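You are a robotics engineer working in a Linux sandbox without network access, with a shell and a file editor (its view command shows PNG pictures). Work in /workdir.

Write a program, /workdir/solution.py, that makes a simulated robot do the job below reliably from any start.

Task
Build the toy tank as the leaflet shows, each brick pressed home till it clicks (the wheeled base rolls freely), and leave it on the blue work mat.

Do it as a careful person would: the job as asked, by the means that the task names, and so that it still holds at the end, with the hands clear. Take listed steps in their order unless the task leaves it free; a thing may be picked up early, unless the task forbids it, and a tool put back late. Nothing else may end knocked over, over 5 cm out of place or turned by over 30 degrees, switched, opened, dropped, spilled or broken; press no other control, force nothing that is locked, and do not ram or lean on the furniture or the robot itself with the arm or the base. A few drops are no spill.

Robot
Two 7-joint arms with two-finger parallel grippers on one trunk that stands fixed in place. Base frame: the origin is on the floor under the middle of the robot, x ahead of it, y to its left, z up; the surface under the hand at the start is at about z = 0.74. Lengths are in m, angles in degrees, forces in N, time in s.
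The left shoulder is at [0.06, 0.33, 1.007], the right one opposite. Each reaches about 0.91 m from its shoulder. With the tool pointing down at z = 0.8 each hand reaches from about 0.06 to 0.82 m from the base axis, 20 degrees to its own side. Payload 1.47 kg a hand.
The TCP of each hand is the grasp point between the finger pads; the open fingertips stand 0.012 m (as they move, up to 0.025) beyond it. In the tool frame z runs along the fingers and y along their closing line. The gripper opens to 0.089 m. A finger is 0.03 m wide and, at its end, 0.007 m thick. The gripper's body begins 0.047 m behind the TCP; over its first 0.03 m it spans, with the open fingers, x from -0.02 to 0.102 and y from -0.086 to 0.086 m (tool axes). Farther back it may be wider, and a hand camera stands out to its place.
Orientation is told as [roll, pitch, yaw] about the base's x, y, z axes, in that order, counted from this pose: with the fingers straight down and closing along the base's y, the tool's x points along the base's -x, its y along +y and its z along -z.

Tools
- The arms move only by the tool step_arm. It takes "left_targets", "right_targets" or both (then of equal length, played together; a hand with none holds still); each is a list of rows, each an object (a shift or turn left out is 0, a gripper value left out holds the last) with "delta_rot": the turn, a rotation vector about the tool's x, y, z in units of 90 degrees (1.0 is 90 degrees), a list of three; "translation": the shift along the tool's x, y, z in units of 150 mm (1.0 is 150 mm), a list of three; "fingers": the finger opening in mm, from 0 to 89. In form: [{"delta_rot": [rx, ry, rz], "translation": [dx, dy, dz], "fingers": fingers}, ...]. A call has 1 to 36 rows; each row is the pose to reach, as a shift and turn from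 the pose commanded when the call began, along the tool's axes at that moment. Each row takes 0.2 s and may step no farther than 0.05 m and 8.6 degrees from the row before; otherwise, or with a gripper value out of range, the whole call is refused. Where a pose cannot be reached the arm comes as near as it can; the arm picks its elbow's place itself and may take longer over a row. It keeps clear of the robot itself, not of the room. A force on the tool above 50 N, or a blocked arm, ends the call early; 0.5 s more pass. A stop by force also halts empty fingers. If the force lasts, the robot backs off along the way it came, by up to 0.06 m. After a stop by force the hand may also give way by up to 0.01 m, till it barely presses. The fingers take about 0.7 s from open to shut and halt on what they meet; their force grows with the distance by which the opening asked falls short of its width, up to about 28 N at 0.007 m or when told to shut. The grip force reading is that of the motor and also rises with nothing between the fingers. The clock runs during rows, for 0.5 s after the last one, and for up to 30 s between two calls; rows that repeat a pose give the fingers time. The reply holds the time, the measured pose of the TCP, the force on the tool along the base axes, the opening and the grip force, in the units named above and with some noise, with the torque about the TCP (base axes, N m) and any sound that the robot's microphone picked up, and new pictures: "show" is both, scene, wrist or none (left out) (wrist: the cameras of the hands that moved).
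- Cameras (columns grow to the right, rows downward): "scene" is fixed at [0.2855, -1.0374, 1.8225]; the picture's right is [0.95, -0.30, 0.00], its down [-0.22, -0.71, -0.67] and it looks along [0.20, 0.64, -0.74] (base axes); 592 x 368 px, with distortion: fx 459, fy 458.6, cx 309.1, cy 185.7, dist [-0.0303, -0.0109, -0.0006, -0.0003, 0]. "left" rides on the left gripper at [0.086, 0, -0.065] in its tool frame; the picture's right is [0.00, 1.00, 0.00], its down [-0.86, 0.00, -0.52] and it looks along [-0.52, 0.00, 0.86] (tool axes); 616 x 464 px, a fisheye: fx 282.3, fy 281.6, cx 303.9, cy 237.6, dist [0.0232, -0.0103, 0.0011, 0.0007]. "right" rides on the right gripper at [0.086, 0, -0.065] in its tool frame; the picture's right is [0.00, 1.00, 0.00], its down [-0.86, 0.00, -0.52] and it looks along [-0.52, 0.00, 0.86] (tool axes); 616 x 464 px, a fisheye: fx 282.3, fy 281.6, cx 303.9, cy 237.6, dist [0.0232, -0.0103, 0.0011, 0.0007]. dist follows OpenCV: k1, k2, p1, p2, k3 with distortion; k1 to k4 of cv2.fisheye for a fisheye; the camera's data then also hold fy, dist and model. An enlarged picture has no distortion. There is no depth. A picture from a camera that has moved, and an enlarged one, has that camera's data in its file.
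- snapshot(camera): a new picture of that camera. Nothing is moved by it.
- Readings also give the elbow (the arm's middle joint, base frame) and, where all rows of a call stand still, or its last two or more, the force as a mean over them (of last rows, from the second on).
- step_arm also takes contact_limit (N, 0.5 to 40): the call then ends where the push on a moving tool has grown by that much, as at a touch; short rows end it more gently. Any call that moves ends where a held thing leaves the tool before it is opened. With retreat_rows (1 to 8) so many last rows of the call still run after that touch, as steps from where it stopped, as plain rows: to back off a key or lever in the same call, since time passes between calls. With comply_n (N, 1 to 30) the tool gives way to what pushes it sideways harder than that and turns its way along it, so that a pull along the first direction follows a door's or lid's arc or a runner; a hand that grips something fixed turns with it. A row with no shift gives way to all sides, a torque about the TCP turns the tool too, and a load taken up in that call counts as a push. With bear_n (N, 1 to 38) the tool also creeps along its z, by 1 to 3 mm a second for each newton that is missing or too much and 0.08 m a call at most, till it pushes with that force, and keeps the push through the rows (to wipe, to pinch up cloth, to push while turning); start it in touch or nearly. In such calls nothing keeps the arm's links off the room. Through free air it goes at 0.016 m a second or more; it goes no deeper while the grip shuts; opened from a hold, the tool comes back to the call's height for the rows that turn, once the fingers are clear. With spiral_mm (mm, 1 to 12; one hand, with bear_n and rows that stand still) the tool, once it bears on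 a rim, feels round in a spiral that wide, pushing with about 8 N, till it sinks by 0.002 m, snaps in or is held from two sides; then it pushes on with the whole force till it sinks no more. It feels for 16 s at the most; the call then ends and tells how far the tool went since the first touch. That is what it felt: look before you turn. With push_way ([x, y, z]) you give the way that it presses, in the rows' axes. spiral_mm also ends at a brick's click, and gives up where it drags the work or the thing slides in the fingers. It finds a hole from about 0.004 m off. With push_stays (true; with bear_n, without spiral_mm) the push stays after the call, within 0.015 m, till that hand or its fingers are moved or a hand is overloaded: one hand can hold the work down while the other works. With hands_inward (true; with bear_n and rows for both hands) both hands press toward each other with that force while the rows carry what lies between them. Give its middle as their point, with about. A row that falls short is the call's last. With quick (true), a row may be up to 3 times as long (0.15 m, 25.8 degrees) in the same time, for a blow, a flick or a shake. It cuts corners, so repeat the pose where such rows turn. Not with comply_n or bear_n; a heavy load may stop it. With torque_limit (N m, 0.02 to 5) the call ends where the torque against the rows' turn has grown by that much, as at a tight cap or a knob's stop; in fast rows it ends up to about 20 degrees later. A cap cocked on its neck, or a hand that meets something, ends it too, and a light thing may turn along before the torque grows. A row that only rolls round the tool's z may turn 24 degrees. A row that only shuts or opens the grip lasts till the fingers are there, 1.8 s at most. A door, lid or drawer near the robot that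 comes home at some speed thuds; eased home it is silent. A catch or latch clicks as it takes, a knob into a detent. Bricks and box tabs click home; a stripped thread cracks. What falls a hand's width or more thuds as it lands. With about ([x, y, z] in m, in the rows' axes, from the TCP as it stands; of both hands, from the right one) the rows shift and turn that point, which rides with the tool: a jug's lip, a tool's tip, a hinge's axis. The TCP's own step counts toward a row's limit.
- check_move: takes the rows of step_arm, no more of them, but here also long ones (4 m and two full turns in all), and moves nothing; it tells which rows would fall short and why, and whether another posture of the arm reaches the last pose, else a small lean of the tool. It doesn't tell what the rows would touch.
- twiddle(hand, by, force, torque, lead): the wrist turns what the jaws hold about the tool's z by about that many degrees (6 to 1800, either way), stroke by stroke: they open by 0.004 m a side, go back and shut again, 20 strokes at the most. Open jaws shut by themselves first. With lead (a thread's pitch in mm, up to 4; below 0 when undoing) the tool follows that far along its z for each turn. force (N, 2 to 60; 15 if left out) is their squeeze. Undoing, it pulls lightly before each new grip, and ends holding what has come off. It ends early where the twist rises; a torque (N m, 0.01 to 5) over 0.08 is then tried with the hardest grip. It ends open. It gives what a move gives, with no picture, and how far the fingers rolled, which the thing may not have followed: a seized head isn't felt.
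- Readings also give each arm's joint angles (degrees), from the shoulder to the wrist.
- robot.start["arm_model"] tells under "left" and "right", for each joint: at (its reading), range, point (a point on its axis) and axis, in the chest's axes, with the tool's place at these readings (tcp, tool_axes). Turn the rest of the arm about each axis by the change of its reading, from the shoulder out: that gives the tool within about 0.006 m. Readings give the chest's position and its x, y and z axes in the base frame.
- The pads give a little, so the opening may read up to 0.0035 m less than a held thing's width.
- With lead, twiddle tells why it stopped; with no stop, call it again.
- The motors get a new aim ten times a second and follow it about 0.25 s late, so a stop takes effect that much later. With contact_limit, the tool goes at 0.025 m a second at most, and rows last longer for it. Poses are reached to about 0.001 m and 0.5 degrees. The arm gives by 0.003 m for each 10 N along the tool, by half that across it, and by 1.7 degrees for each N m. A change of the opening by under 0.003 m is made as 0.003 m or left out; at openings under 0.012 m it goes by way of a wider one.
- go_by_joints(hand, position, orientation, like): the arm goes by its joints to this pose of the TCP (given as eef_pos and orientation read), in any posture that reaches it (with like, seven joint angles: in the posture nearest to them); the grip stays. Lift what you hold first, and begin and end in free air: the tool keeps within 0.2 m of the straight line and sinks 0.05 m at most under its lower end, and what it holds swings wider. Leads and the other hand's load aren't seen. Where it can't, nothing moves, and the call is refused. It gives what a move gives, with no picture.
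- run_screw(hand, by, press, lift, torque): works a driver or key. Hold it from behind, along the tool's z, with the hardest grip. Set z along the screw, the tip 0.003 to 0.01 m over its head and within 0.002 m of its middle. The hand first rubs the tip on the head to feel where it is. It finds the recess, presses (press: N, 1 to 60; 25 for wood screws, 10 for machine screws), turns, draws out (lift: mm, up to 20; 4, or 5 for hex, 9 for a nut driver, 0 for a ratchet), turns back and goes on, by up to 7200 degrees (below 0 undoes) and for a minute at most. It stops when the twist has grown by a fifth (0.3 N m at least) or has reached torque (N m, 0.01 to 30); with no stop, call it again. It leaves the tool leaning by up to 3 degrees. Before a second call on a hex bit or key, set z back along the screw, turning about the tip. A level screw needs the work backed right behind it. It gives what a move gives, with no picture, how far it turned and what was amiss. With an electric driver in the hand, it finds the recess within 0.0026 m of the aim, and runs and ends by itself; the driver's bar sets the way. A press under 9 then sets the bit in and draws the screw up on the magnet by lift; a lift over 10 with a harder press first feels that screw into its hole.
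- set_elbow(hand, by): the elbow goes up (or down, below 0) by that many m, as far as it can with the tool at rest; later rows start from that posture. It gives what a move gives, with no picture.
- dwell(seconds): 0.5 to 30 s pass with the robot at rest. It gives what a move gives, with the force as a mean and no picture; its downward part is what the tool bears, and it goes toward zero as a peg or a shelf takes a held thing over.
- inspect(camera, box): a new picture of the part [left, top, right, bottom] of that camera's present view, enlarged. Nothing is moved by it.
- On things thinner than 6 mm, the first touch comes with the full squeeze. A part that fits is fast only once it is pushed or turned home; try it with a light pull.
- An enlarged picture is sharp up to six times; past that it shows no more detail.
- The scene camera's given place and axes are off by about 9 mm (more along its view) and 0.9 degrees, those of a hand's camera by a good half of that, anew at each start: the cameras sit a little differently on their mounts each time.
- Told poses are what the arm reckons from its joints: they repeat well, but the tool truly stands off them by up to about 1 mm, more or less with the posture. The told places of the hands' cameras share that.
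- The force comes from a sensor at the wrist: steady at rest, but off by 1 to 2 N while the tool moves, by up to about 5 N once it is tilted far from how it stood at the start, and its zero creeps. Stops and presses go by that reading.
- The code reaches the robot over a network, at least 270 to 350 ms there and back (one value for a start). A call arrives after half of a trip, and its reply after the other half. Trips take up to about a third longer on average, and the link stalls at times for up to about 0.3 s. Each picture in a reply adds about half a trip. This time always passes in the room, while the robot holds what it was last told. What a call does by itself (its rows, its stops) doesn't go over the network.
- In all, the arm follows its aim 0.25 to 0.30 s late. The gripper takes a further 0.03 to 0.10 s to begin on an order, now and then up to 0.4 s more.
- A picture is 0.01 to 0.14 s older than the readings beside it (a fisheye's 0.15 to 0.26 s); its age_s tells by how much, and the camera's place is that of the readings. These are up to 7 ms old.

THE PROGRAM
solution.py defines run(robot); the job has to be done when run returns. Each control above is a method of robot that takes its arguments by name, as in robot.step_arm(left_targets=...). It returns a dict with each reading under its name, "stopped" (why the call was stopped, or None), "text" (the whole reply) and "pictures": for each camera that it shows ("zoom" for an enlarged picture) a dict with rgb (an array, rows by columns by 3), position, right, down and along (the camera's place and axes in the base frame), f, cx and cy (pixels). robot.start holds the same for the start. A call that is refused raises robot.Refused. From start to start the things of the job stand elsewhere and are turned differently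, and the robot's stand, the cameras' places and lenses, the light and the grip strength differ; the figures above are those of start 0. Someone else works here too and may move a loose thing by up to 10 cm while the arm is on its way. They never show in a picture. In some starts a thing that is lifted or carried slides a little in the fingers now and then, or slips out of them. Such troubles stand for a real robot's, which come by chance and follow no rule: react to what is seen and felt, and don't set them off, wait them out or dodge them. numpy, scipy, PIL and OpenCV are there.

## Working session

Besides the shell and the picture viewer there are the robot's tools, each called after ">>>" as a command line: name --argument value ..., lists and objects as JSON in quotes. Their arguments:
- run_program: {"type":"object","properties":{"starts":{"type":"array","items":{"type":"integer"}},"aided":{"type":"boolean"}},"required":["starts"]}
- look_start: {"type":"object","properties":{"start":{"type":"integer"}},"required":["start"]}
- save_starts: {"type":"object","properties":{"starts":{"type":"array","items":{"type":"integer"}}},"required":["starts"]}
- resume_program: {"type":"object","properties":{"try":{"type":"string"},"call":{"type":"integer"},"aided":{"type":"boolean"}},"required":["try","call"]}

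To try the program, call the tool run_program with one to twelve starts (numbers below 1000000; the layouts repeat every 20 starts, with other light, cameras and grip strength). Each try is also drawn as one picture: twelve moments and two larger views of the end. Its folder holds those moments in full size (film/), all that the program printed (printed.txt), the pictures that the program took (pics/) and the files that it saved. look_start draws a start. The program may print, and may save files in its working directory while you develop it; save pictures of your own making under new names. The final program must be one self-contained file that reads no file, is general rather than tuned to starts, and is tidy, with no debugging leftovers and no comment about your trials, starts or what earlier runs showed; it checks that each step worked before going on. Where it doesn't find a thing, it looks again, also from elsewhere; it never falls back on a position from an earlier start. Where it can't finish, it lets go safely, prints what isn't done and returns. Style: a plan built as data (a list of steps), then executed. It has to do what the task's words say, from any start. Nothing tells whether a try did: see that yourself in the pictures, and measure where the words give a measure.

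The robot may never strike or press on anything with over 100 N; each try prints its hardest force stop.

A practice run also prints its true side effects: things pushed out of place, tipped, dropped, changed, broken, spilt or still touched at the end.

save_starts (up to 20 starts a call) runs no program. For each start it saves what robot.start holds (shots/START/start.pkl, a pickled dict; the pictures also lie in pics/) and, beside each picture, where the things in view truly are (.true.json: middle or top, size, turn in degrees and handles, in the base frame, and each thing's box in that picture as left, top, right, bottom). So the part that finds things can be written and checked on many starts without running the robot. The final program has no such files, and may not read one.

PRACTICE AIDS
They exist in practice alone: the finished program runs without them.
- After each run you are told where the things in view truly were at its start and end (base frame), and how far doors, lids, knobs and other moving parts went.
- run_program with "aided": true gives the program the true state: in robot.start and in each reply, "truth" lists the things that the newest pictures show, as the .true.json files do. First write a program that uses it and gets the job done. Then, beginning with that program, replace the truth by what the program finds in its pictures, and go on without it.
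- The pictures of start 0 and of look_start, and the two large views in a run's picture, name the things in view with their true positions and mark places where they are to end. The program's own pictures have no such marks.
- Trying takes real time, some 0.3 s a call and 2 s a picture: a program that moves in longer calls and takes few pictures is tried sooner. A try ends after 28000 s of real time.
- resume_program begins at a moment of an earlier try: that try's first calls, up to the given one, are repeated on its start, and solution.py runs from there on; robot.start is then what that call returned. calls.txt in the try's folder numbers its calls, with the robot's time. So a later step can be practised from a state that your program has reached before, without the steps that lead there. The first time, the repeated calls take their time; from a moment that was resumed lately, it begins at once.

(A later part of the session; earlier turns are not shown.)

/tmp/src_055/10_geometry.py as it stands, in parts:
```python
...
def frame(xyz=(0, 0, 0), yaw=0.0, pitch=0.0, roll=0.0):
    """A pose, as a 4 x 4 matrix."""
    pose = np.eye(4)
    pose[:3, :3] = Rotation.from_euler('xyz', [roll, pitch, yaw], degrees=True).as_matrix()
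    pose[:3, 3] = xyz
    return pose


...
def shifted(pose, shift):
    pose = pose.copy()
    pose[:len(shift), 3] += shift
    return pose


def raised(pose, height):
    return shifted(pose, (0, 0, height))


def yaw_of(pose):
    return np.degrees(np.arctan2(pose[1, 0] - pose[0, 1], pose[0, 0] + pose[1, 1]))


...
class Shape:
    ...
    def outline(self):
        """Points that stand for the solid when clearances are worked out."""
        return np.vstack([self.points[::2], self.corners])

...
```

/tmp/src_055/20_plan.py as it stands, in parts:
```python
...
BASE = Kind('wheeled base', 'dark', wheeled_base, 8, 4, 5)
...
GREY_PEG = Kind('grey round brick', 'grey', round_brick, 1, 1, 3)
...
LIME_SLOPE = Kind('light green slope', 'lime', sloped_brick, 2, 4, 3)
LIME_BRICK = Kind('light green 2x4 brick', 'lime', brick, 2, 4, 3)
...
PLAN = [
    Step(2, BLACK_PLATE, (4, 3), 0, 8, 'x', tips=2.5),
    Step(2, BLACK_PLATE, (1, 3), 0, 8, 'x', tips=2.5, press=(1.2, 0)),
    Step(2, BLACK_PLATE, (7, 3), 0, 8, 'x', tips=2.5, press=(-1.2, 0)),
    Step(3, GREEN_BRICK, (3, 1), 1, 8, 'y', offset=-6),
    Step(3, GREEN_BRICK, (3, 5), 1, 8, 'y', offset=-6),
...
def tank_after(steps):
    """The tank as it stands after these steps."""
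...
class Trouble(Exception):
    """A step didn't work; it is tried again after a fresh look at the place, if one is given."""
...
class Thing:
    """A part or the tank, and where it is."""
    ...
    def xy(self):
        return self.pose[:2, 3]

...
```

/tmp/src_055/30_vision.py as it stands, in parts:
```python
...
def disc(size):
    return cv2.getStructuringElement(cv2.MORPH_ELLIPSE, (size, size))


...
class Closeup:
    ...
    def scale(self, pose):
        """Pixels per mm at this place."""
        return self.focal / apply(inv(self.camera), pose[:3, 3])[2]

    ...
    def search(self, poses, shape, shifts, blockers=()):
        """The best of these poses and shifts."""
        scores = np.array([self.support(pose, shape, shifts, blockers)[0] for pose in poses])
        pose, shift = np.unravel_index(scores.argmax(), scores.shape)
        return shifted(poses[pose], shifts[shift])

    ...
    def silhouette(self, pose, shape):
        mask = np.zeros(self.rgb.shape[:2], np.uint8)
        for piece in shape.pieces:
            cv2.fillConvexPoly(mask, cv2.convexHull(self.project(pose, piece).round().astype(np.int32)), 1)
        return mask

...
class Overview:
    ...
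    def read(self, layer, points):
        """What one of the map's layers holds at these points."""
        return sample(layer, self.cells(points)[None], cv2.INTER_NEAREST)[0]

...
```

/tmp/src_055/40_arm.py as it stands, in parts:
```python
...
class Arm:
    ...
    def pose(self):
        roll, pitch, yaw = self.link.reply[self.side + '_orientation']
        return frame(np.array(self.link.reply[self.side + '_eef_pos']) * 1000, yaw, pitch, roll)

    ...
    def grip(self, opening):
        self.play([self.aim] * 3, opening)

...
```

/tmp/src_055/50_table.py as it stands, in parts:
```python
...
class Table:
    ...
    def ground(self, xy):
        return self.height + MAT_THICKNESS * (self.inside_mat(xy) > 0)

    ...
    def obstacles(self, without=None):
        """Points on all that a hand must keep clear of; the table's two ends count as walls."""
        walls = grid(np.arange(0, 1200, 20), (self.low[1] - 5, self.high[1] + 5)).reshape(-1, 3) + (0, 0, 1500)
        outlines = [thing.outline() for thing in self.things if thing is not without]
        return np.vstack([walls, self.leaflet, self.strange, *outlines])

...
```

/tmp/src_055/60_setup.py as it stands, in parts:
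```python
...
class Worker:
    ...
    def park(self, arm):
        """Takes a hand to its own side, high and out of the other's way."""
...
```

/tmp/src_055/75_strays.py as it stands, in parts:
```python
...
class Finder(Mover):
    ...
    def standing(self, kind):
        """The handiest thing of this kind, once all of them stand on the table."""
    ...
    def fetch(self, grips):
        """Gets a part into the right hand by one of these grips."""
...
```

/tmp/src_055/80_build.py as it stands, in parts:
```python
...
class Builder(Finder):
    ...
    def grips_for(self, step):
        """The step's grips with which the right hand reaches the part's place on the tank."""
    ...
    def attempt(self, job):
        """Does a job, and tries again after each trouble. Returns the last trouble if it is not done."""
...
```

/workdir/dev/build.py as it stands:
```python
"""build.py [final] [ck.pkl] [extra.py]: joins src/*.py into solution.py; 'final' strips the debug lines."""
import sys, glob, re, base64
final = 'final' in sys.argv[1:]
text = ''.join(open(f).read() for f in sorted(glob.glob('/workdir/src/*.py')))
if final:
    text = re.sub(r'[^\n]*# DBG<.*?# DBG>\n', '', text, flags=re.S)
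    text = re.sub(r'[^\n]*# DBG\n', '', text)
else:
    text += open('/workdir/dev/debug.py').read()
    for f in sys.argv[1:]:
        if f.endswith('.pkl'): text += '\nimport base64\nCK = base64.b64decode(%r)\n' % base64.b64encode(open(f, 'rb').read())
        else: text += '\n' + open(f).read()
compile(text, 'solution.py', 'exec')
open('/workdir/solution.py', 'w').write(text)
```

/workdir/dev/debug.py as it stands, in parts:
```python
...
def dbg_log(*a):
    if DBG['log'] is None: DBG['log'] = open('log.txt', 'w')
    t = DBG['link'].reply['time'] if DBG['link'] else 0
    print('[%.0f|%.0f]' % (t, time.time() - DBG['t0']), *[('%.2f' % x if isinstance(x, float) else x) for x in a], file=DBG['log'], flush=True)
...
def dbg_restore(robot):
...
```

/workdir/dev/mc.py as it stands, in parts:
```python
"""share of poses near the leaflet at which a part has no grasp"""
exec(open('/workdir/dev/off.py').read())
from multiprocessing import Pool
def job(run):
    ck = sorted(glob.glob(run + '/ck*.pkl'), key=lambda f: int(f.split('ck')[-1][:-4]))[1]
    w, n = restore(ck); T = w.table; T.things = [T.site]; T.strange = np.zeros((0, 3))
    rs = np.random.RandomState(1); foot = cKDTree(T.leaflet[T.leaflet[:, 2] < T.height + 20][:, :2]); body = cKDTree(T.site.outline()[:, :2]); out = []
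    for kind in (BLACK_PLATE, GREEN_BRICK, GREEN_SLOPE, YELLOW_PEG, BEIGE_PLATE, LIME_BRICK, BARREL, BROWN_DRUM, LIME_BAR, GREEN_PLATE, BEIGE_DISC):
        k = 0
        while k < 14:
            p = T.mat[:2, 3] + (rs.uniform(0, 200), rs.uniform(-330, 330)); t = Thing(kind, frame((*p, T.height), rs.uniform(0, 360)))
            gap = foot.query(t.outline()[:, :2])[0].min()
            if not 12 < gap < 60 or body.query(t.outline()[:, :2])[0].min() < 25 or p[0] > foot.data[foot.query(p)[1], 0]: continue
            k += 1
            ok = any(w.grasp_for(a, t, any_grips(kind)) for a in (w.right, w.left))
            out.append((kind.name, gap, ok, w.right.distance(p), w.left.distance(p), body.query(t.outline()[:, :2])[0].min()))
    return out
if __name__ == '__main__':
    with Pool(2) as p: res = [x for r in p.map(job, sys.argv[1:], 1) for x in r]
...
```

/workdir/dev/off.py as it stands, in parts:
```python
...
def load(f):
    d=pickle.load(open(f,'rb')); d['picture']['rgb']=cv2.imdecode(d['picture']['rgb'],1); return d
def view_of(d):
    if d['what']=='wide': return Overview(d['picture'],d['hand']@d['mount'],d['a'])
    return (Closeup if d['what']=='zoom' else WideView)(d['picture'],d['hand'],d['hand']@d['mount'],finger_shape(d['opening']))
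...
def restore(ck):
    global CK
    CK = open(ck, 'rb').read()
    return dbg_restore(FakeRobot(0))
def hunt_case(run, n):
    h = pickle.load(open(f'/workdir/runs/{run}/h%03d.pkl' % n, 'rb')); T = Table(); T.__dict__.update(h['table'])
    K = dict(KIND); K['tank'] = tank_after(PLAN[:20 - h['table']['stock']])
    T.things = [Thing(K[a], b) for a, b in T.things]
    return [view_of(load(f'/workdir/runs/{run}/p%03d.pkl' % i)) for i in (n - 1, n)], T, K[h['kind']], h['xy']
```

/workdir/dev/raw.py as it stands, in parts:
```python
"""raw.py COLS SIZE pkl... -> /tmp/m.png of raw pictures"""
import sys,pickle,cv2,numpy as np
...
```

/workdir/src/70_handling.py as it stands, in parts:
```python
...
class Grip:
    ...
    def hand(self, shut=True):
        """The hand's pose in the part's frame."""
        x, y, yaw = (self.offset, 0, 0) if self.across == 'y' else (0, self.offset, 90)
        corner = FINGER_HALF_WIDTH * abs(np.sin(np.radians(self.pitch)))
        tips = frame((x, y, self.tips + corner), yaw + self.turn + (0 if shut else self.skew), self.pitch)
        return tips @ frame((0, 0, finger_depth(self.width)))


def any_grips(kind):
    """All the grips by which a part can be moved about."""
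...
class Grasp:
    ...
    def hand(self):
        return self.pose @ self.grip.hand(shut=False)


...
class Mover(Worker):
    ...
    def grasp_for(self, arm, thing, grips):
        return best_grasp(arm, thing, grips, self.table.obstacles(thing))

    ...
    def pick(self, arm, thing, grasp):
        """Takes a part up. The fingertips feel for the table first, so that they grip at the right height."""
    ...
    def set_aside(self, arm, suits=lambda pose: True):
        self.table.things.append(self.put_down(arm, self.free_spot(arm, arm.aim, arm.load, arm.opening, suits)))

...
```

>>> resume_program --try "058_start113" --call 490

```text
start 113: the program ran to its end; ended at 1116 s after 100 calls; force stops 0; side effects: none; picture: runs/059_start113/film.png
truly, at the start (base frame, m): blue work mat top [0.55, -0.15, 0.742], turned -90.0 degrees; dark grey wheeled base middle [0.597, -0.446, 0.758], turned -46.0 degrees; black two-by-six building plate middle [0.371, 0.051, 0.745], turned -123.0 degrees; black two-by-six building plate middle [0.358, -0.157, 0.745], turned 93.0 degrees; black two-by-six building plate middle [0.42, -0.3, 0.746], turned 6.0 degrees; green two-by-six brick middle [0.664, 0.249, 0.752], turned 102.0 degrees; green two-by-six brick middle [0.481, 0.117, 0.752], turned 82.0 degrees; yellow round brick middle [0.535, 0.029, 0.752], turned -28.0 degrees; yellow round brick middle [0.419, -0.579, 0.752], turned -152.0 degrees; green two-by-four sloped brick middle [0.419, 0.316, 0.752], turned 150.0 degrees; beige two-by-four building plate middle [0.47, -0.578, 0.745], turned 83.0 degrees; grey round brick middle [0.386, -0.075, 0.752], turned 100.0 degrees; light green two-by-four sloped brick middle [0.65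, -0.3, 0.753], turned 0.0 degrees; light green two-by-four brick middle [0.385, 0.147, 0.752], turned 158.0 degrees; brown round brick middle [0.326, -0.277, 0.752], turned -44.0 degrees; dark grey one-by-eight brick middle [0.381, -0.431, 0.752], turned -5.0 degrees
truly, at the end (base frame, m): dark grey wheeled base middle [0.54, -0.147, 0.76], turned -69.0 degrees; black two-by-six building plate middle [0.557, -0.192, 0.779], turned -159.0 degrees; black two-by-six building plate middle [0.54, -0.147, 0.779], turned 21.0 degrees; black two-by-six building plate middle [0.523, -0.102, 0.779], turned 21.0 degrees; green two-by-six brick middle [0.564, -0.121, 0.792], turned 111.0 degrees; green two-by-six brick middle [0.504, -0.143, 0.792], turned 111.0 degrees; yellow round brick middle [0.597, -0.185, 0.792], turned -38.0 degrees; yellow round brick middle [0.522, -0.213, 0.792], turned -101.0 degrees; green two-by-four sloped brick middle [0.557, -0.192, 0.792], turned -69.0 degrees; beige two-by-four building plate middle [0.523, -0.102, 0.805], turned -159.0 degrees; grey round brick middle [0.546, -0.187, 0.811], turned 74.0 degrees; light green two-by-four sloped brick middle [0.545, -0.162, 0.811], turned -69.0 degrees; light green two-by-four brick middle [0.534, -0.132, 0.811], turned -159.0 degrees; brown round brick middle [0.326, -0.277, 0.752], turned -44.0 degrees; dark grey one-by-eight brick middle [0.381, -0.431, 0.752], turned -5.0 degrees; light green one-by-three brick middle [0.63, 0.044, 0.752], turned 175.0 degrees
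```

```bash
cd /workdir && grep -v "guess\|colour\|lower\|stopped in\|  load\|bear\|elbow" runs/059_start113/log.txt | cut -c1-130 | head -44
```

```text
[922|508] STEP 10 light green slope
[931|514]   found 2 ('light green 2x4 brick', array([384.52, 147.36, 740.44]), np.float64(67.7))
[931|516]   found 3 ('light green 1x3 brick', array([629.11,  44.54, 740.17]), np.float64(174.6))
[946|525]   found 6 ('tank', array([ 539.53, -146.63,  742.47]), np.float64(-68.6))
[946|525]   found 6 None
[946|525]   found 6 None
[946|528]   found 7 None
[946|529]   found 8 ('brown round brick', array([ 327.34, -277.51,  740.26]), np.float64(45.6))
[946|531]   found 9 ('black round brick', array([332.79, -45.71, 740.34]), np.float64(0.0))
[946|532]   found 10 ('black round brick', array([398.  , -26.38, 740.4 ]), np.float64(0.0))
[955|537]   found 12 ('dark grey 1x8 brick', array([ 382.19, -432.29,  740.33]), np.float64(175.1))
[955|538]   found 13 ('light green slope', array([ 651.83, -301.09,  740.4 ]), np.float64(-1.5))
[955|540]   found 14 ('green 2x3 plate', array([ 571.38, -320.69,  740.9 ]), np.float64(2.8))
[955|540]   found 14 None
[955|542]   found 15 ('brown round brick', array([ 327.29, -277.8 ,  740.25]), np.float64(45.6))
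[955|544]   found 16 ('beige round plate', array([ 368.72, -531.38,  740.42]), np.float64(61.5))
[963|548]   found 18 ('beige round plate', array([ 368.69, -530.82,  740.22]), np.float64(61.5))
[963|550]   found 19 None
[963|551]   found 20 None
[963|551] shift right light green slope [ 651.83 -301.09] x 0 0
[970|553]   close look light green slope [-1.36  0.8   0.73  1.19 -0.27  1.14] 0.87
[976|556]   table touch True -0.27 [-0.2 -0.1  1.8]
[979|557]   gripped 31.70 31.60 20.00 [ 0.24 -0.09 -0.1  -0.1   0.   -0.07]
[982|559] LOST light green slope [ 650.2 -300.2  797. ] after 3.10 [-0.2  0.3 31. ] to tank 190.08
[987|563]   found 23 ('light green slope', array([ 646.17, -307.87,  740.19]), np.float64(-5.7))
[987|565]   found 24 None
[987|566]   found 25 None
[987|566] STEP 10 light green slope
[987|566] shift right light green slope [ 646.17 -307.87] x 0 0
[994|569]   close look light green slope [-0.49  0.59  0.62  0.75  0.29  0.02] 0.88
[1000|571]   table touch True 0.04 [0.  0.2 1.7]
[1004|573]   gripped 31.70 31.60 19.80 [ 0.52  0.42 -0.01  0.    0.1  -0.05]
[1016|581] fetch light green slope [ 470.88 -336.62] 180 79.60 7.77
[1020|584]   close look light green slope [-0.13  0.01  0.07 -0.01  0.07 -0.01] 0.94
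[1026|586]   table touch True 0.17 [-0.1  0.   1.7]
[1030|588]   gripped 63.70 63.60 19.80 [-0.14  0.09 -0.01  0.    0.   -0.09]
[1035|592] CHECKPOINT h10 call 552
[1035|594]   tank [-0.76 -0.87 -0.18 -0.    0.   -0.14] 0.91
[1043|599]     lined [-0.01 -0.64  6.15 -0.19 -0.11  0.04] [0.1 0.2 1.2]
[1054|609]   reply right heard: click
[1057|612]   eased [ 0.61  1.39 -0.04 -0.19 -0.21  0.04] [ 0.04  0.09 -0.2 ]
[1061|615]   tank [ 0.81  1.33  0.16 -0.    0.01 -0.09] 0.91
[1061|615]   check [ 0.    0.    0.14 -0.19  0.63  0.  ] 0.93
[1061|615] STEP 11 light green 2x4 brick
```

```bash
cd /workdir && cat > dev/t_lip.py <<'EOF'
def run(robot):
    w, n = dbg_restore(robot)
    T = w.table
    for t in T.things:
        if t.kind is LIME_SLOPE and t.xy[1] > 0: t.kind = LIME_BRICK
    def once(offset, pitch, skew):
        thing = w.standing(LIME_SLOPE)
        grips = [g for g in any_grips(LIME_SLOPE) if g.across == 'x' and abs(g.pitch) == pitch and abs(g.skew) == skew and (g.offset == 0) == (offset == 0)]
        grasp = w.grasp_for(w.right, thing, grips)
        if not grasp: dbg_log('no grasp'); return
        dbg_log('TEST', grasp.grip.offset, grasp.grip.pitch, grasp.grip.skew)
        w.pick(w.right, thing, grasp)
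        w.set_aside(w.right, lambda pose: norm(pose[:2, 3] - thing.xy) > 40)
        dbg_log('  set down', T.things[-1].xy, yaw_of(T.things[-1].pose))
    for case in [(0, 0, 0)] * 4 + [(1, 0, 0)] * 2 + [(0, 12, 0), (1, 12, 0), (0, 24, 0), (0, 0, 18), (0, 0, 36), (1, 24, 0)]:
        w.attempt(partial(once, *case))
    w.park(w.right)
EOF
python dev/build.py runs/058_start113/ck490.pkl dev/t_lip.py
```

```text
(no output)
```

>>> resume_program --try "058_start113" --call 490

```text
start 113: the program ran to its end; ended at 1228 s after 139 calls; force stops 0; side effects: none; picture: runs/060_start113/film.png
truly, at the start (base frame, m): blue work mat top [0.55, -0.15, 0.742], turned -90.0 degrees; dark grey wheeled base middle [0.597, -0.446, 0.758], turned -46.0 degrees; black two-by-six building plate middle [0.371, 0.051, 0.745], turned -123.0 degrees; black two-by-six building plate middle [0.358, -0.157, 0.745], turned 93.0 degrees; black two-by-six building plate middle [0.42, -0.3, 0.746], turned 6.0 degrees; green two-by-six brick middle [0.664, 0.249, 0.752], turned 102.0 degrees; green two-by-six brick middle [0.481, 0.117, 0.752], turned 82.0 degrees; yellow round brick middle [0.535, 0.029, 0.752], turned -28.0 degrees; yellow round brick middle [0.419, -0.579, 0.752], turned -152.0 degrees; green two-by-four sloped brick middle [0.419, 0.316, 0.752], turned 150.0 degrees; beige two-by-four building plate middle [0.47, -0.578, 0.745], turned 83.0 degrees; grey round brick middle [0.386, -0.075, 0.752], turned 100.0 degrees; light green two-by-four sloped brick middle [0.65, -0.3, 0.753], turned 0.0 degrees; light green two-by-four brick middle [0.385, 0.147, 0.752], turned 158.0 degrees; brown round brick middle [0.326, -0.277, 0.752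], turned -44.0 degrees; dark grey one-by-eight brick middle [0.381, -0.431, 0.752], turned -5.0 degrees
truly, at the end (base frame, m): dark grey wheeled base middle [0.538, -0.146, 0.76], turned -69.0 degrees; black two-by-six building plate middle [0.556, -0.191, 0.779], turned -159.0 degrees; black two-by-six building plate middle [0.538, -0.146, 0.779], turned 21.0 degrees; black two-by-six building plate middle [0.521, -0.101, 0.779], turned 21.0 degrees; green two-by-six brick middle [0.562, -0.119, 0.792], turned 111.0 degrees; green two-by-six brick middle [0.503, -0.143, 0.792], turned 111.0 degrees; yellow round brick middle [0.596, -0.184, 0.792], turned -37.0 degrees; yellow round brick middle [0.522, -0.213, 0.792], turned -100.0 degrees; green two-by-four sloped brick middle [0.556, -0.191, 0.792], turned -69.0 degrees; beige two-by-four building plate middle [0.521, -0.101, 0.805], turned -159.0 degrees; grey round brick middle [0.546, -0.186, 0.811], turned 74.0 degrees; light green two-by-four sloped brick middle [0.373, -0.17, 0.752], turned 5.0 degrees; light green two-by-four brick middle [0.385, 0.147, 0.752], turned 158.0 degrees; brown round brick middle [0.326, -0.277, 0.752], turned -44.0 degrees; dark grey one-by-eight brick middle [0.381, -0.431, 0.752], turned -5.0 degrees; light green one-by-three brick middle [0.63, 0.044, 0.752], turned 175.0 degrees
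```

```bash
cd /workdir && grep "TEST\|gripped\|LOST\|close look\|no grasp\|TROUBLE" runs/060_start113/log.txt | cut -c1-110 | sed 's/light green slope//'
```

```text
[922|1] TEST 0 0 0
[926|3]   close look  [-1.05  0.54  0.48  1.39 -0.29  0.88] 0.92
[935|8]   gripped 32.00 31.60 20.00 [-0.19  0.14  0.83  0.1  -0.1   0.07]
[947|16] TEST 0 0 0
[954|20]   close look  [-0.22  1.5  -0.16  0.03  0.09  0.08] 0.94
[964|24]   gripped 31.70 31.60 20.20 [ 0.28 -0.21  0.3   0.    0.   -0.08]
[974|31] TEST 0 0 0
[981|35]   close look  [-0.06 -0.24 -0.07 -0.05  0.07 -0.04] 0.86
[991|39]   gripped 31.70 31.60 19.80 [-0.12  0.26  0.4  -0.2   0.2  -0.06]
[1003|45] TEST 0 0 0
[1010|49]   close look  [-0.51  0.47 -0.06  0.03  0.08 -0.03] 0.85
[1019|53]   gripped 31.70 31.60 19.60 [-0.06 -0.22 -0.4   0.    0.    0.23]
[1030|60] TEST -15.80 0 0
[1032|62]   close look  [-0.53  0.1   0.    0.04  0.13 -0.11] 0.90
[1041|66]   gripped 31.70 31.60 20.10 [ 0.21 -0.48 -0.1   0.1  -0.1   0.11]
[1053|74] TEST -15.80 0 0
[1054|75]   close look  [ 0.1   0.59 -0.02  0.1   0.07  0.03] 0.90
[1064|79]   gripped 31.70 31.60 20.40 [ 0.03  0.17 -0.52  0.    0.1  -0.03]
[1075|87] TEST 0 -12 0
[1082|91]   close look  [-0.01 -0.19 -0.   -0.09  0.1  -0.12] 0.90
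[1091|95]   gripped 31.70 31.60 19.70 [-0.1   0.31 -0.48 -0.14  0.   -0.18]
[1103|102] TEST 15.80 -12 0
[1104|104]   close look  [ 0.2   0.13 -0.01 -0.05  0.05 -0.35] 0.93
[1114|108]   gripped 31.70 31.60 20.50 [-0.37  0.21  0.32  0.19  0.1  -0.07]
[1125|116] TEST 0 -24 0
[1127|118]   close look  [ 0.06 -0.1  -0.17 -0.02  0.06  0.37] 0.94
[1136|122]   gripped 31.70 31.60 20.10 [ 0.08 -0.05 -0.13 -0.25 -0.    0.12]
[1147|129] TEST 0 0 -18
[1149|131]   close look  [ 0.36 -0.19  0.13 -0.06 -0.03 -0.09] 0.91
[1159|135]   gripped 32.00 31.60 19.70 [ 0.48  0.04 -0.31  0.    0.1  -0.11]
[1171|143] TEST 0 0 -36
[1179|147]   close look  [-0.05 -1.01 -0.09  0.05  0.15 -0.27] 0.89
[1189|152]   gripped 31.70 31.60 20.30 [ 0.13 -0.55  0.96 -0.2  -0.2  -0.23]
[1200|160] TEST -15.80 24 0
[1202|163]   close look  [ 0.15 -4.67 -0.19  0.01  0.08 -0.04] 0.92
[1211|167]   gripped 31.70 31.60 19.70 [ 0.18  0.31  0.12  0.02  0.1  -0.05]
```

```bash
cd /workdir && cat > dev/plan_sim.py <<'EOF'
"""planning only, on the recorded layouts, with jitter and with parts moved at random"""
exec(open('/workdir/dev/off.py').read())
import time
from multiprocessing import Pool
class Fake(Builder):
    def pick(self, arm, thing, grasp):
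        T = self.table
        if self.rs.rand() < self.p_move and thing.kind is not BASE:
            others = cKDTree(T.obstacles(thing)[:, :2])
            for _ in range(50):
                a, d = self.rs.uniform(0, 6.3), self.rs.uniform(40, 100); p = thing.xy + d * np.array([np.cos(a), np.sin(a)])
                new = Thing(thing.kind, frame((*p, T.ground(p)), yaw_of(thing.pose) + self.rs.uniform(-40, 40)))
                foot = T.leaflet[T.leaflet[:, 2] < T.height + 5]
                if others.query(new.outline()[:, :2])[0].min() > 8 and p[0] > T.low[0] + 15 and p[0] < foot[norm(foot[:, :2] - p, axis=1).argmin(), 0] + 10:
                    thing.pose = new.pose; self.log.append(f'moved {thing.kind.name} {p.round()}'); raise Trouble('moved')
        T.things.remove(thing); arm.load = Thing(thing.kind, inv(grasp.grip.hand())); arm.aim = raised(grasp.hand, 30)
        arm.link.reply[arm.side + '_width'] = grasp.grip.width / 1000; self.picks += 1
    def put_down(self, arm, pose):
        l = arm.load; arm.load = None; return Thing(l.kind, pose)
    def searches(self, kind): yield
    def recover(self, trouble):
        for arm in (self.left, self.right):
            if arm.load: self.set_aside(arm)
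        for t in self.known:
            if t.kind in self.table.stock and sum(o.kind is t.kind for o in self.table.things) < self.table.stock.count(t.kind) and all(t is not o for o in self.table.things) and t.kind.name in str(trouble): self.table.things.append(t)
    def shift(self, thing, *a):
        self.known = [thing]; return super().shift(thing, *a)
    def fake_add(self, step):
        self.fetch(self.grips_for(step)); self.right.load = None; self.done.append(step)
        self.table.stock.remove(step.kind); self.table.stock[0] = self.tank.kind = tank_after(self.done)
def job(arg):
    run, seed = arg; t0 = time.process_time()
    ck = sorted(glob.glob(run + '/ck*.pkl'), key=lambda f: int(f.split('ck')[-1][:-4]))[0]
    w, n = restore(ck); w.__class__ = Fake; T = w.table; w.rs = rs = np.random.RandomState(seed * 1000 + int(run.split('start')[1])); w.log = []; w.picks = 0; w.known = []
    if sorted(t.kind.name for t in T.things) != sorted(k.name for k in T.stock): return f'{run} stock differs', 0
    w.p_move = 0.12 if seed % 2 else 0; T.strange = np.zeros((0, 3))
    T.leaflet = T.leaflet + (rs.uniform(-6, 2), rs.uniform(-8, 8), 0)
    for t in T.things: t.pose = shifted(t.pose, rs.uniform(-1.5, 1.5, 2)) @ frame(yaw=rs.uniform(-1, 1))
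    for j in [w.set_base] + [partial(w.fake_add, s) for s in PLAN]:
        t = w.attempt(j)
        if t: return f'{run} {seed} FAIL {t} {w.log[-2:]} picks {w.picks}', w.picks
    return (f'{run} {seed} many picks {w.picks}' if w.picks > 42 else None), w.picks
if __name__ == '__main__':
    runs = {}
    for r in sorted(glob.glob('runs/046_*') + glob.glob('runs/049_*') + glob.glob('runs/055_*')): runs[int(r.split('start')[1]) % 20] = r
    jobs = [(r, s) for s in range(int(sys.argv[1]), int(sys.argv[2])) for r in runs.values()]
    with Pool(2) as p:
        picks = []
        for line_, k in p.imap_unordered(job, jobs):
            picks.append(k)
            if line_: print(line_, flush=True)
    print(len(runs), len(jobs), np.percentile(picks, (10, 50, 90, 100)))
EOF
time OMP_NUM_THREADS=1 timeout 570 python dev/plan_sim.py 0 4 2>&1 | tail -30 | cut -c1-220
```

```text
runs/049_start62 stock differs
runs/055_start68 stock differs
runs/055_start72 stock differs
runs/055_start64 stock differs
runs/049_start55 stock differs
runs/049_start57 stock differs
runs/049_start62 stock differs
runs/055_start68 stock differs
runs/055_start72 stock differs
runs/055_start64 stock differs
runs/049_start55 stock differs
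runs/049_start57 stock differs
runs/049_start62 stock differs
runs/055_start68 stock differs
runs/055_start72 stock differs
runs/055_start64 stock differs
runs/049_start55 stock differs
runs/049_start57 stock differs
runs/049_start62 stock differs
runs/055_start68 stock differs
runs/055_start72 stock differs
runs/055_start64 stock differs
runs/049_start55 stock differs
runs/049_start57 stock differs
20 80 [ 0. 24. 29. 32.]
real	1m49.786s
user	3m33.387s
sys	0m3.357s
```

```bash
cd /workdir && cat > /tmp/c.py <<'EOF'
exec(open('/workdir/dev/off.py').read())
from collections import Counter
want = Counter(k.name for k in [BASE] + [s.kind for s in PLAN]); good = {}
for run in sorted(glob.glob('runs/046_*') + glob.glob('runs/049_*') + glob.glob('runs/055_*') + glob.glob('runs/035_*')+ glob.glob('runs/034_*')):
    ck = sorted(glob.glob(run + '/ck*.pkl'), key=lambda f: int(f.split('ck')[-1][:-4]))[0]
    st = pickle.load(open(ck, 'rb'))
    if 'things' not in st['table']: continue
    have = Counter(n for n, _ in st['table']['things'])
    if have != want: print(run, 'missing', dict(want - have), 'extra', dict(have - want), 'strange', len(st['table']['strange']))
    else: good[int(run.split('start')[1]) % 20] = run
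print(sorted(good))
EOF
python /tmp/c.py; grep -n "def take_stock" -A4 src/80_build.py
```

```text
runs/034_start28 missing {'green slope': 1} extra {} strange 53
runs/034_start32 missing {'black round brick': 1} extra {'grey round brick': 1} strange 131
runs/034_start33 missing {'light green 2x4 brick': 1} extra {'light green slope': 1} strange 171
runs/034_start34 missing {'beige 2x4 plate': 1} extra {} strange 98
runs/034_start35 missing {'black round brick': 1, 'beige round plate': 1} extra {'grey round brick': 1} strange 83
runs/034_start38 missing {'beige 2x4 plate': 1} extra {'beige round plate': 2} strange 0
runs/035_start20 missing {'green 2x3 plate': 1} extra {} strange 282
runs/035_start24 missing {'beige 2x4 plate': 1, 'light green 2x4 brick': 1} extra {'light green slope': 1, 'beige round plate': 1} strange 418
runs/035_start31 missing {'beige round plate': 1} extra {} strange 97
runs/035_start35 missing {'black round brick': 2, 'beige round plate': 1} extra {'grey round brick': 2} strange 113
runs/046_start48 missing {'grey round brick': 1} extra {'black round brick': 1} strange 27
runs/046_start50 missing {'dark grey 1x8 brick': 1} extra {} strange 267
runs/046_start52 missing {'black round brick': 1} extra {'grey round brick': 1} strange 0
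runs/049_start44 missing {'beige round plate': 1} extra {} strange 135
runs/049_start55 missing {'black round brick': 1} extra {'grey round brick': 1} strange 0
runs/049_start57 missing {'beige 2x4 plate': 1} extra {} strange 155
runs/049_start62 missing {'light green 2x4 brick': 1} extra {'light green 1x3 brick': 2} strange 0
runs/055_start64 missing {'beige 2x4 plate': 1} extra {'beige round plate': 2} strange 263
runs/055_start68 missing {'green slope': 1, 'grey round brick': 1} extra {'black round brick': 1} strange 0
runs/055_start72 missing {'black round brick': 1} extra {'grey round brick': 1} strange 224
[0, 1, 2, 3, 5, 6, 7, 9, 10, 11, 13, 14, 16, 17, 18, 19]
27:    def take_stock(self):
28-        self.survey()
29-        self.look_at_strange()
30-
31-    def choose_site(self):
```

```bash
cd /workdir && cat > /tmp/d.py <<'EOF'
import glob, re, json, numpy as np
grey = {}
for s in range(20):
    th = json.load(open(glob.glob(f'shots/{s}/pics/*scene*.true.json')[0]))['things']
    for f in glob.glob(f'shots/{s}/pics/*.true.json'):
        for t in json.load(open(f))['things']:
            if t['name'] == 'grey round brick': grey[s] = np.array(t['centre'][:2]) * 1000
G, B = [], []
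for run in sorted(glob.glob('runs/046_*') + glob.glob('runs/049_*') + glob.glob('runs/055_*') + glob.glob('runs/035_*')+ glob.glob('runs/034_*')):
    s = int(run.split('start')[1]) % 20
    if s not in grey: continue
    L = open(run + '/log.txt').read().split('STEP 0')[0].splitlines(); g, b = [], []
    for a, c in zip(L, L[1:]):
        m = re.search(r'guess \d+ (black|grey|yellow) round brick \[ *([-\d.]+) +([-\d.]+)', a); k = re.search(r'colour \[(.*)\]', c)
        if m and k:
            tr = eval(k.group(1)); xy = np.array([float(m.group(2)), float(m.group(3))])
            if tr[0] < 0.52 and tr[1] < 0.43: (g if np.linalg.norm(xy - grey[s]) < 10 else b).append(tr[2])
    G += g; B += b
    if (g and min(g) < 0.010) or (b and max(b) > 0.004): print(run[5:], g, b)
print(np.percentile(G, (0, 5, 25, 50, 100)), np.percentile(B, (0, 50, 75, 95, 100)), len(G), len(B))
EOF
python /tmp/d.py; sed -n 1,30p dev/colours.py | cut -c1-200
```

```text
034_start28 [0.008] [0.0, 0.001]
034_start32 [0.046] [0.0, 0.008]
034_start35 [0.022] [0.011, 0.0]
035_start35 [0.021] [0.011, 0.01]
046_start48 [0.007] [0.0, 0.001]
046_start52 [0.089] [0.0, 0.011]
046_start53 [0.008] [0.0, 0.0, 0.001]
049_start55 [0.029] [0.012, 0.0]
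055_start68 [0.006] [0.0, 0.001]
055_start72 [0.069] [0.0, 0.011]
[0.006  0.008  0.0205 0.024  0.089 ] [0.     0.     0.001  0.0095 0.012 ] 51 106
exec(open('/workdir/dev/off.py').read())
sys.path.insert(0,'dev'); from cmp import truth
NAME={'dark grey wheeled base':BASE,'black two-by-six building plate':BLACK_PLATE,'green two-by-six brick':GREEN_BRICK,'yellow round brick':YELLOW_PEG,'green two-by-four sloped brick':GREEN_SLOPE,'bei
out=[]
for r in sys.argv[1:]:
    s=int(re.search(r'start(\d+)',r).group(1)); T=truth(s)
    ds={int(f[-7:-4]):f for f in pics(r)}
    for l in open(r+'/log.txt'):
        m=re.search(r"found (\d+) \('(.*?)', array\(\[(.*?)\]\), np.float64\((.*?)\)",l)
        if not m: continue
        n=int(m[1]); k=KIND[m[2]]; p=np.array([float(x) for x in m[3].split(',')]); pose=frame(p,float(m[4]))
        d=load(ds[n])
        if np.abs(d['mount']-CAMERA).max()==0: continue
        w=next(x for x in (load(ds[i]) for i in range(n,0,-1)) if x['what']=='wide')
        t=min(T,key=lambda t:norm(t[1][:2]-p[:2])); e=norm(t[1][:2]-p[:2])
        if e<4 and NAME[t[0]].model==k.model: k=NAME[t[0]]
        elif e>30 and k.peg: k=BLACK_PEG
        elif e>30 and k in (LIME_BAR,GREEN_PLATE,BEIGE_DISC): pass
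        else: continue
        key=(r,w['t'])
        if DBG.get('key')!=key: DBG['key']=key; ov=view_of(w)
        v=view_of(d); mask=v.silhouette(pose,k.shape)
        px=v.smooth[cv2.erode(mask, disc(2 * int(v.scale(pose)) + 1)) > 0]
        ring=v.smooth[(cv2.dilate(mask,disc(int(30*v.scale(pose))|1))>0)&(cv2.dilate(mask,disc(int(14*v.scale(pose))|1))==0)]
        x,y,ww,hh=cv2.boundingRect(mask)
        out.append(dict(kind=k.name,run=r,n=n,px=px[::3],white=ov.white,ring=ring[::9],crop=cv2.resize(v.rgb[y:y+hh,x:x+ww],(64,64))))
pickle.dump(out,open('/tmp/col.pkl','wb')); print(len(out))
```

```bash
cd /workdir && cat > /tmp/e.py <<'EOF'
exec(open('/workdir/dev/off.py').read())
import json
grey = {}
for s in range(20):
    for f in glob.glob(f'shots/{s}/pics/*.true.json'):
        for t in json.load(open(f))['things']:
            if t['name'] == 'grey round brick': grey[s] = np.array(t['centre'][:2]) * 1000
rows = []
for run in sorted(glob.glob('runs/046_*') + glob.glob('runs/049_*') + glob.glob('runs/055_*') + glob.glob('runs/035_*')+ glob.glob('runs/034_*')):
    s = int(run.split('start')[1]) % 20
    text = open(run + '/log.txt').read(); first = text.split('STEP 0')[0]
    L = text.split('STEP 9')[0].splitlines()
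    for i, (a, c) in enumerate(zip(L, L[1:])):
        m = re.search(r'guess (\d+) (black|grey|yellow) round brick \[ *([-\d.]+) +([-\d.]+) +([-\d.]+)', a); k = re.search(r'colour \[(.*)\]', c)
        if not (m and k): continue
        tr = eval(k.group(1)); xyz = np.array([float(m.group(j)) for j in (3, 4, 5)])
        if not (tr[0] < 0.52 and tr[1] < 0.43): continue
        is_grey = norm(xyz[:2] - grey[s]) < 10
        if not is_grey and a not in first and tr[2] > 0.013: continue
        f = f'{run}/p%03d.pkl' % int(m.group(1))
        if not os.path.exists(f): continue
        d = load(f); v = view_of(d); pose = frame(xyz); mask = v.silhouette(pose, GREY_PEG.shape); sc = v.scale(pose)
        px = v.smooth[cv2.erode(mask, disc(2 * int(sc) + 1)) > 0]
        ring = v.smooth[(cv2.dilate(mask, disc(int(30 * sc) | 1)) > 0) & (cv2.dilate(mask, disc(int(14 * sc) | 1)) == 0)]
        x, y, ww, hh = cv2.boundingRect(cv2.dilate(mask, disc(int(12 * sc) | 1)))
        rows.append(dict(run=run[5:], grey=is_grey, trait=tr[2], px=px, ring=ring, crop=cv2.resize(v.rgb[y:y + hh, x:x + ww], (110, 110)), sc=sc, dist=norm(v.camera[:3, 3] - xyz)))
pickle.dump(rows, open('/tmp/pegs.pkl', 'wb'))
G = sorted([r for r in rows if r['grey']], key=lambda r: r['trait']); B = sorted([r for r in rows if not r['grey']], key=lambda r: -r['trait'])
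print(len(G), len(B))
def strip(rs):
    out = []
    for r in rs:
        c = r['crop'] if r['crop'].dtype == np.uint8 else (r['crop'] * (255 if r['crop'].max() <= 1.01 else 1)).astype(np.uint8)
        c = c.copy(); cv2.putText(c, '%s %.3f' % (r['run'][9:], r['trait']), (2, 11), 0, 0.42, (255, 0, 0)); out.append(c)
    return np.hstack(out)
cv2.imwrite('/tmp/m.png', np.vstack([strip(G[:11]), strip(B[:11]), strip(B[11::9][:11])])[:, :, ::-1])
EOF
python /tmp/e.py
```

```text
78 158
```

View /tmp/m.png

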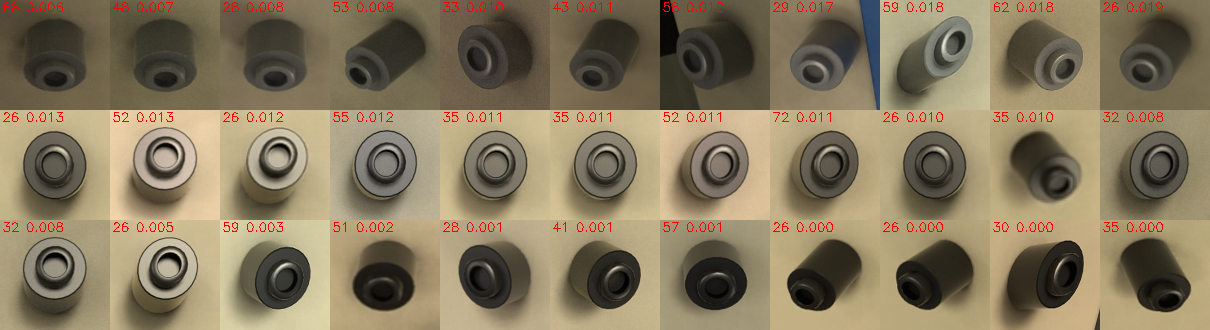

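```bash
cd /workdir && wc -l src/*.py && cat src/35_identify.py
```

```text
   277 src/10_geometry.py
   115 src/20_plan.py
   285 src/30_vision.py
    76 src/35_identify.py
   375 src/40_arm.py
   177 src/50_table.py
   149 src/60_setup.py
   219 src/70_handling.py
   258 src/75_strays.py
   497 src/80_build.py
  2428 total


# ------------------------------------------------------------------------------------ recognition

ROUGHLY_ON_TABLE = (9, 9, 0.8, 0.7, 0.7, 5)
TABLE_ALBEDO = (0.68, 0.58, 0.38)
COLOURS = {             # the least and most red share, green share, and lightness of the darkest spots
    'green': ((0, 0.5, 0), (0.28, 1, 1)),
    'lime': ((0.28, 0.43, 0.005), (0.52, 0.7, 1)),
    'yellow': ((0.53, 0, 0.006), (1, 0.43, 1)),
    'brown': ((0.48, 0, 0), (0.75, 0.33, 0.02)),
    'beige': ((0.455, 0.28, 0.015), (0.63, 0.42, 1)),
    'grey': ((0, 0, 0.007), (0.52, 0.43, 1)),
    'black': ((0, 0, 0), (0.52, 0.43, 0.007)),
    'dark': ((0, 0, 0), (0.49, 0.43, 0.06)),
}


def colours_of(view, pose, shape, white, blockers=()):
    """The colours that a part may have, judged by its darker half, which has no glare."""
    mask = view.silhouette(pose, shape)
    eye = view.camera[:3, 3]
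    mask[view.silhouette(view.hand, view.fingers) > 0] = 0
    for place, blocker in blockers:
        if norm(place[:2, 3] - eye[:2]) < norm(pose[:2, 3] - eye[:2]):
            mask[view.silhouette(place, blocker) > 0] = 0
    pixels = view.smooth[cv2.erode(mask, disc(2 * int(view.scale(pose)) + 1)) > 0]
    if len(pixels) < 30:
        return []
    light = (pixels / white) ** 2.2 * TABLE_ALBEDO
    level = light.mean(1)
    darker = light[level <= np.median(level)].mean(0) + 0.002
    traits = np.r_[darker[:2] / darker.sum(), np.percentile(level, 3)]
    dbg_log('      colour', traits.round(3).tolist())  # DBG
    return [name for name, (least, most) in COLOURS.items() if (least <= traits).all() and (traits < most).all()]


def guesses_for(kinds, view, overview, blob, ground, blockers):
    """The likeliest pose of each form of part within a blob of the overview, the best first."""
    centres = overview.points[blob][::1 + blob.sum() // 15000]
    middle = np.r_[centres[:, :2].mean(0), ground(centres.mean(0))]
    shifts = (centres - middle) * (1, 1, 0)
    headings = view.headings(middle, norm(shifts, axis=1).max() + 8)
    room = cv2.dilate(overview.covered.astype(np.uint8), disc(5))
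    guesses = []
    for kind in sorted({kind.model: kind for kind in kinds}.values(), key=lambda kind: -len(kind.shape.points)):
        if guesses and len(kind.shape.points) < 2 * max(guess[0] for guess in guesses):
            break
        turns = np.add.outer(headings, range(0, kind.period, 90)).ravel()
        found = []
        for turn in range(0, kind.period, 15 if kind.peg else 10) if kind.round else turns:
            pose = frame(middle, turn)
            cells = overview.cells(apply(pose, kind.footprint) + shifts[:, None])
            fitting = shifts[sample(room, cells, cv2.INTER_NEAREST).all(1)]
            if len(fitting):
                scores, shown = view.support(pose, kind.shape, fitting, blockers)
                found.append(((scores.max() - 0.2) * shown, kind, shifted(pose, fitting[scores.argmax()])))
        guesses += sorted(found, key=lambda guess: -guess[0])[:1]
    return [guess[1:] for guess in sorted(guesses, key=lambda guess: -guess[0])]


def identify(kinds, view, overview, blob, ground, blockers):
    """The part that explains most of a blob of the overview, or None."""
    best, merit = None, 0
    for form, pose in guesses_for(kinds, view, overview, blob, ground, blockers)[:5]:
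        pose[2, 3] = ground(pose[:2, 3])
        pose, share = max(view.refine(pose, form.shape, ROUGHLY_ON_TABLE, blockers),
                          view.locate(pose, form.shape, 3, (0,), ROUGHLY_ON_TABLE, blockers), key=lambda fit: fit[1])
        shown = view.edges(pose, form.shape, blockers)[3].sum()
        dbg_log('    guess', DBG['n'], form.name, pose[:3, 3], 'share %.2f shown %.0f' % (share, shown))  # DBG
        if share > GOOD_FIT and (share - 0.45) * shown > merit:
            colours = colours_of(view, pose, form.shape, overview.white, blockers)
            for kind in kinds:
                if kind.model == form.model and (kind.is_tank or kind.colour in colours):
                    best, merit = Thing(kind, pose), (share - 0.45) * shown
    return best
```

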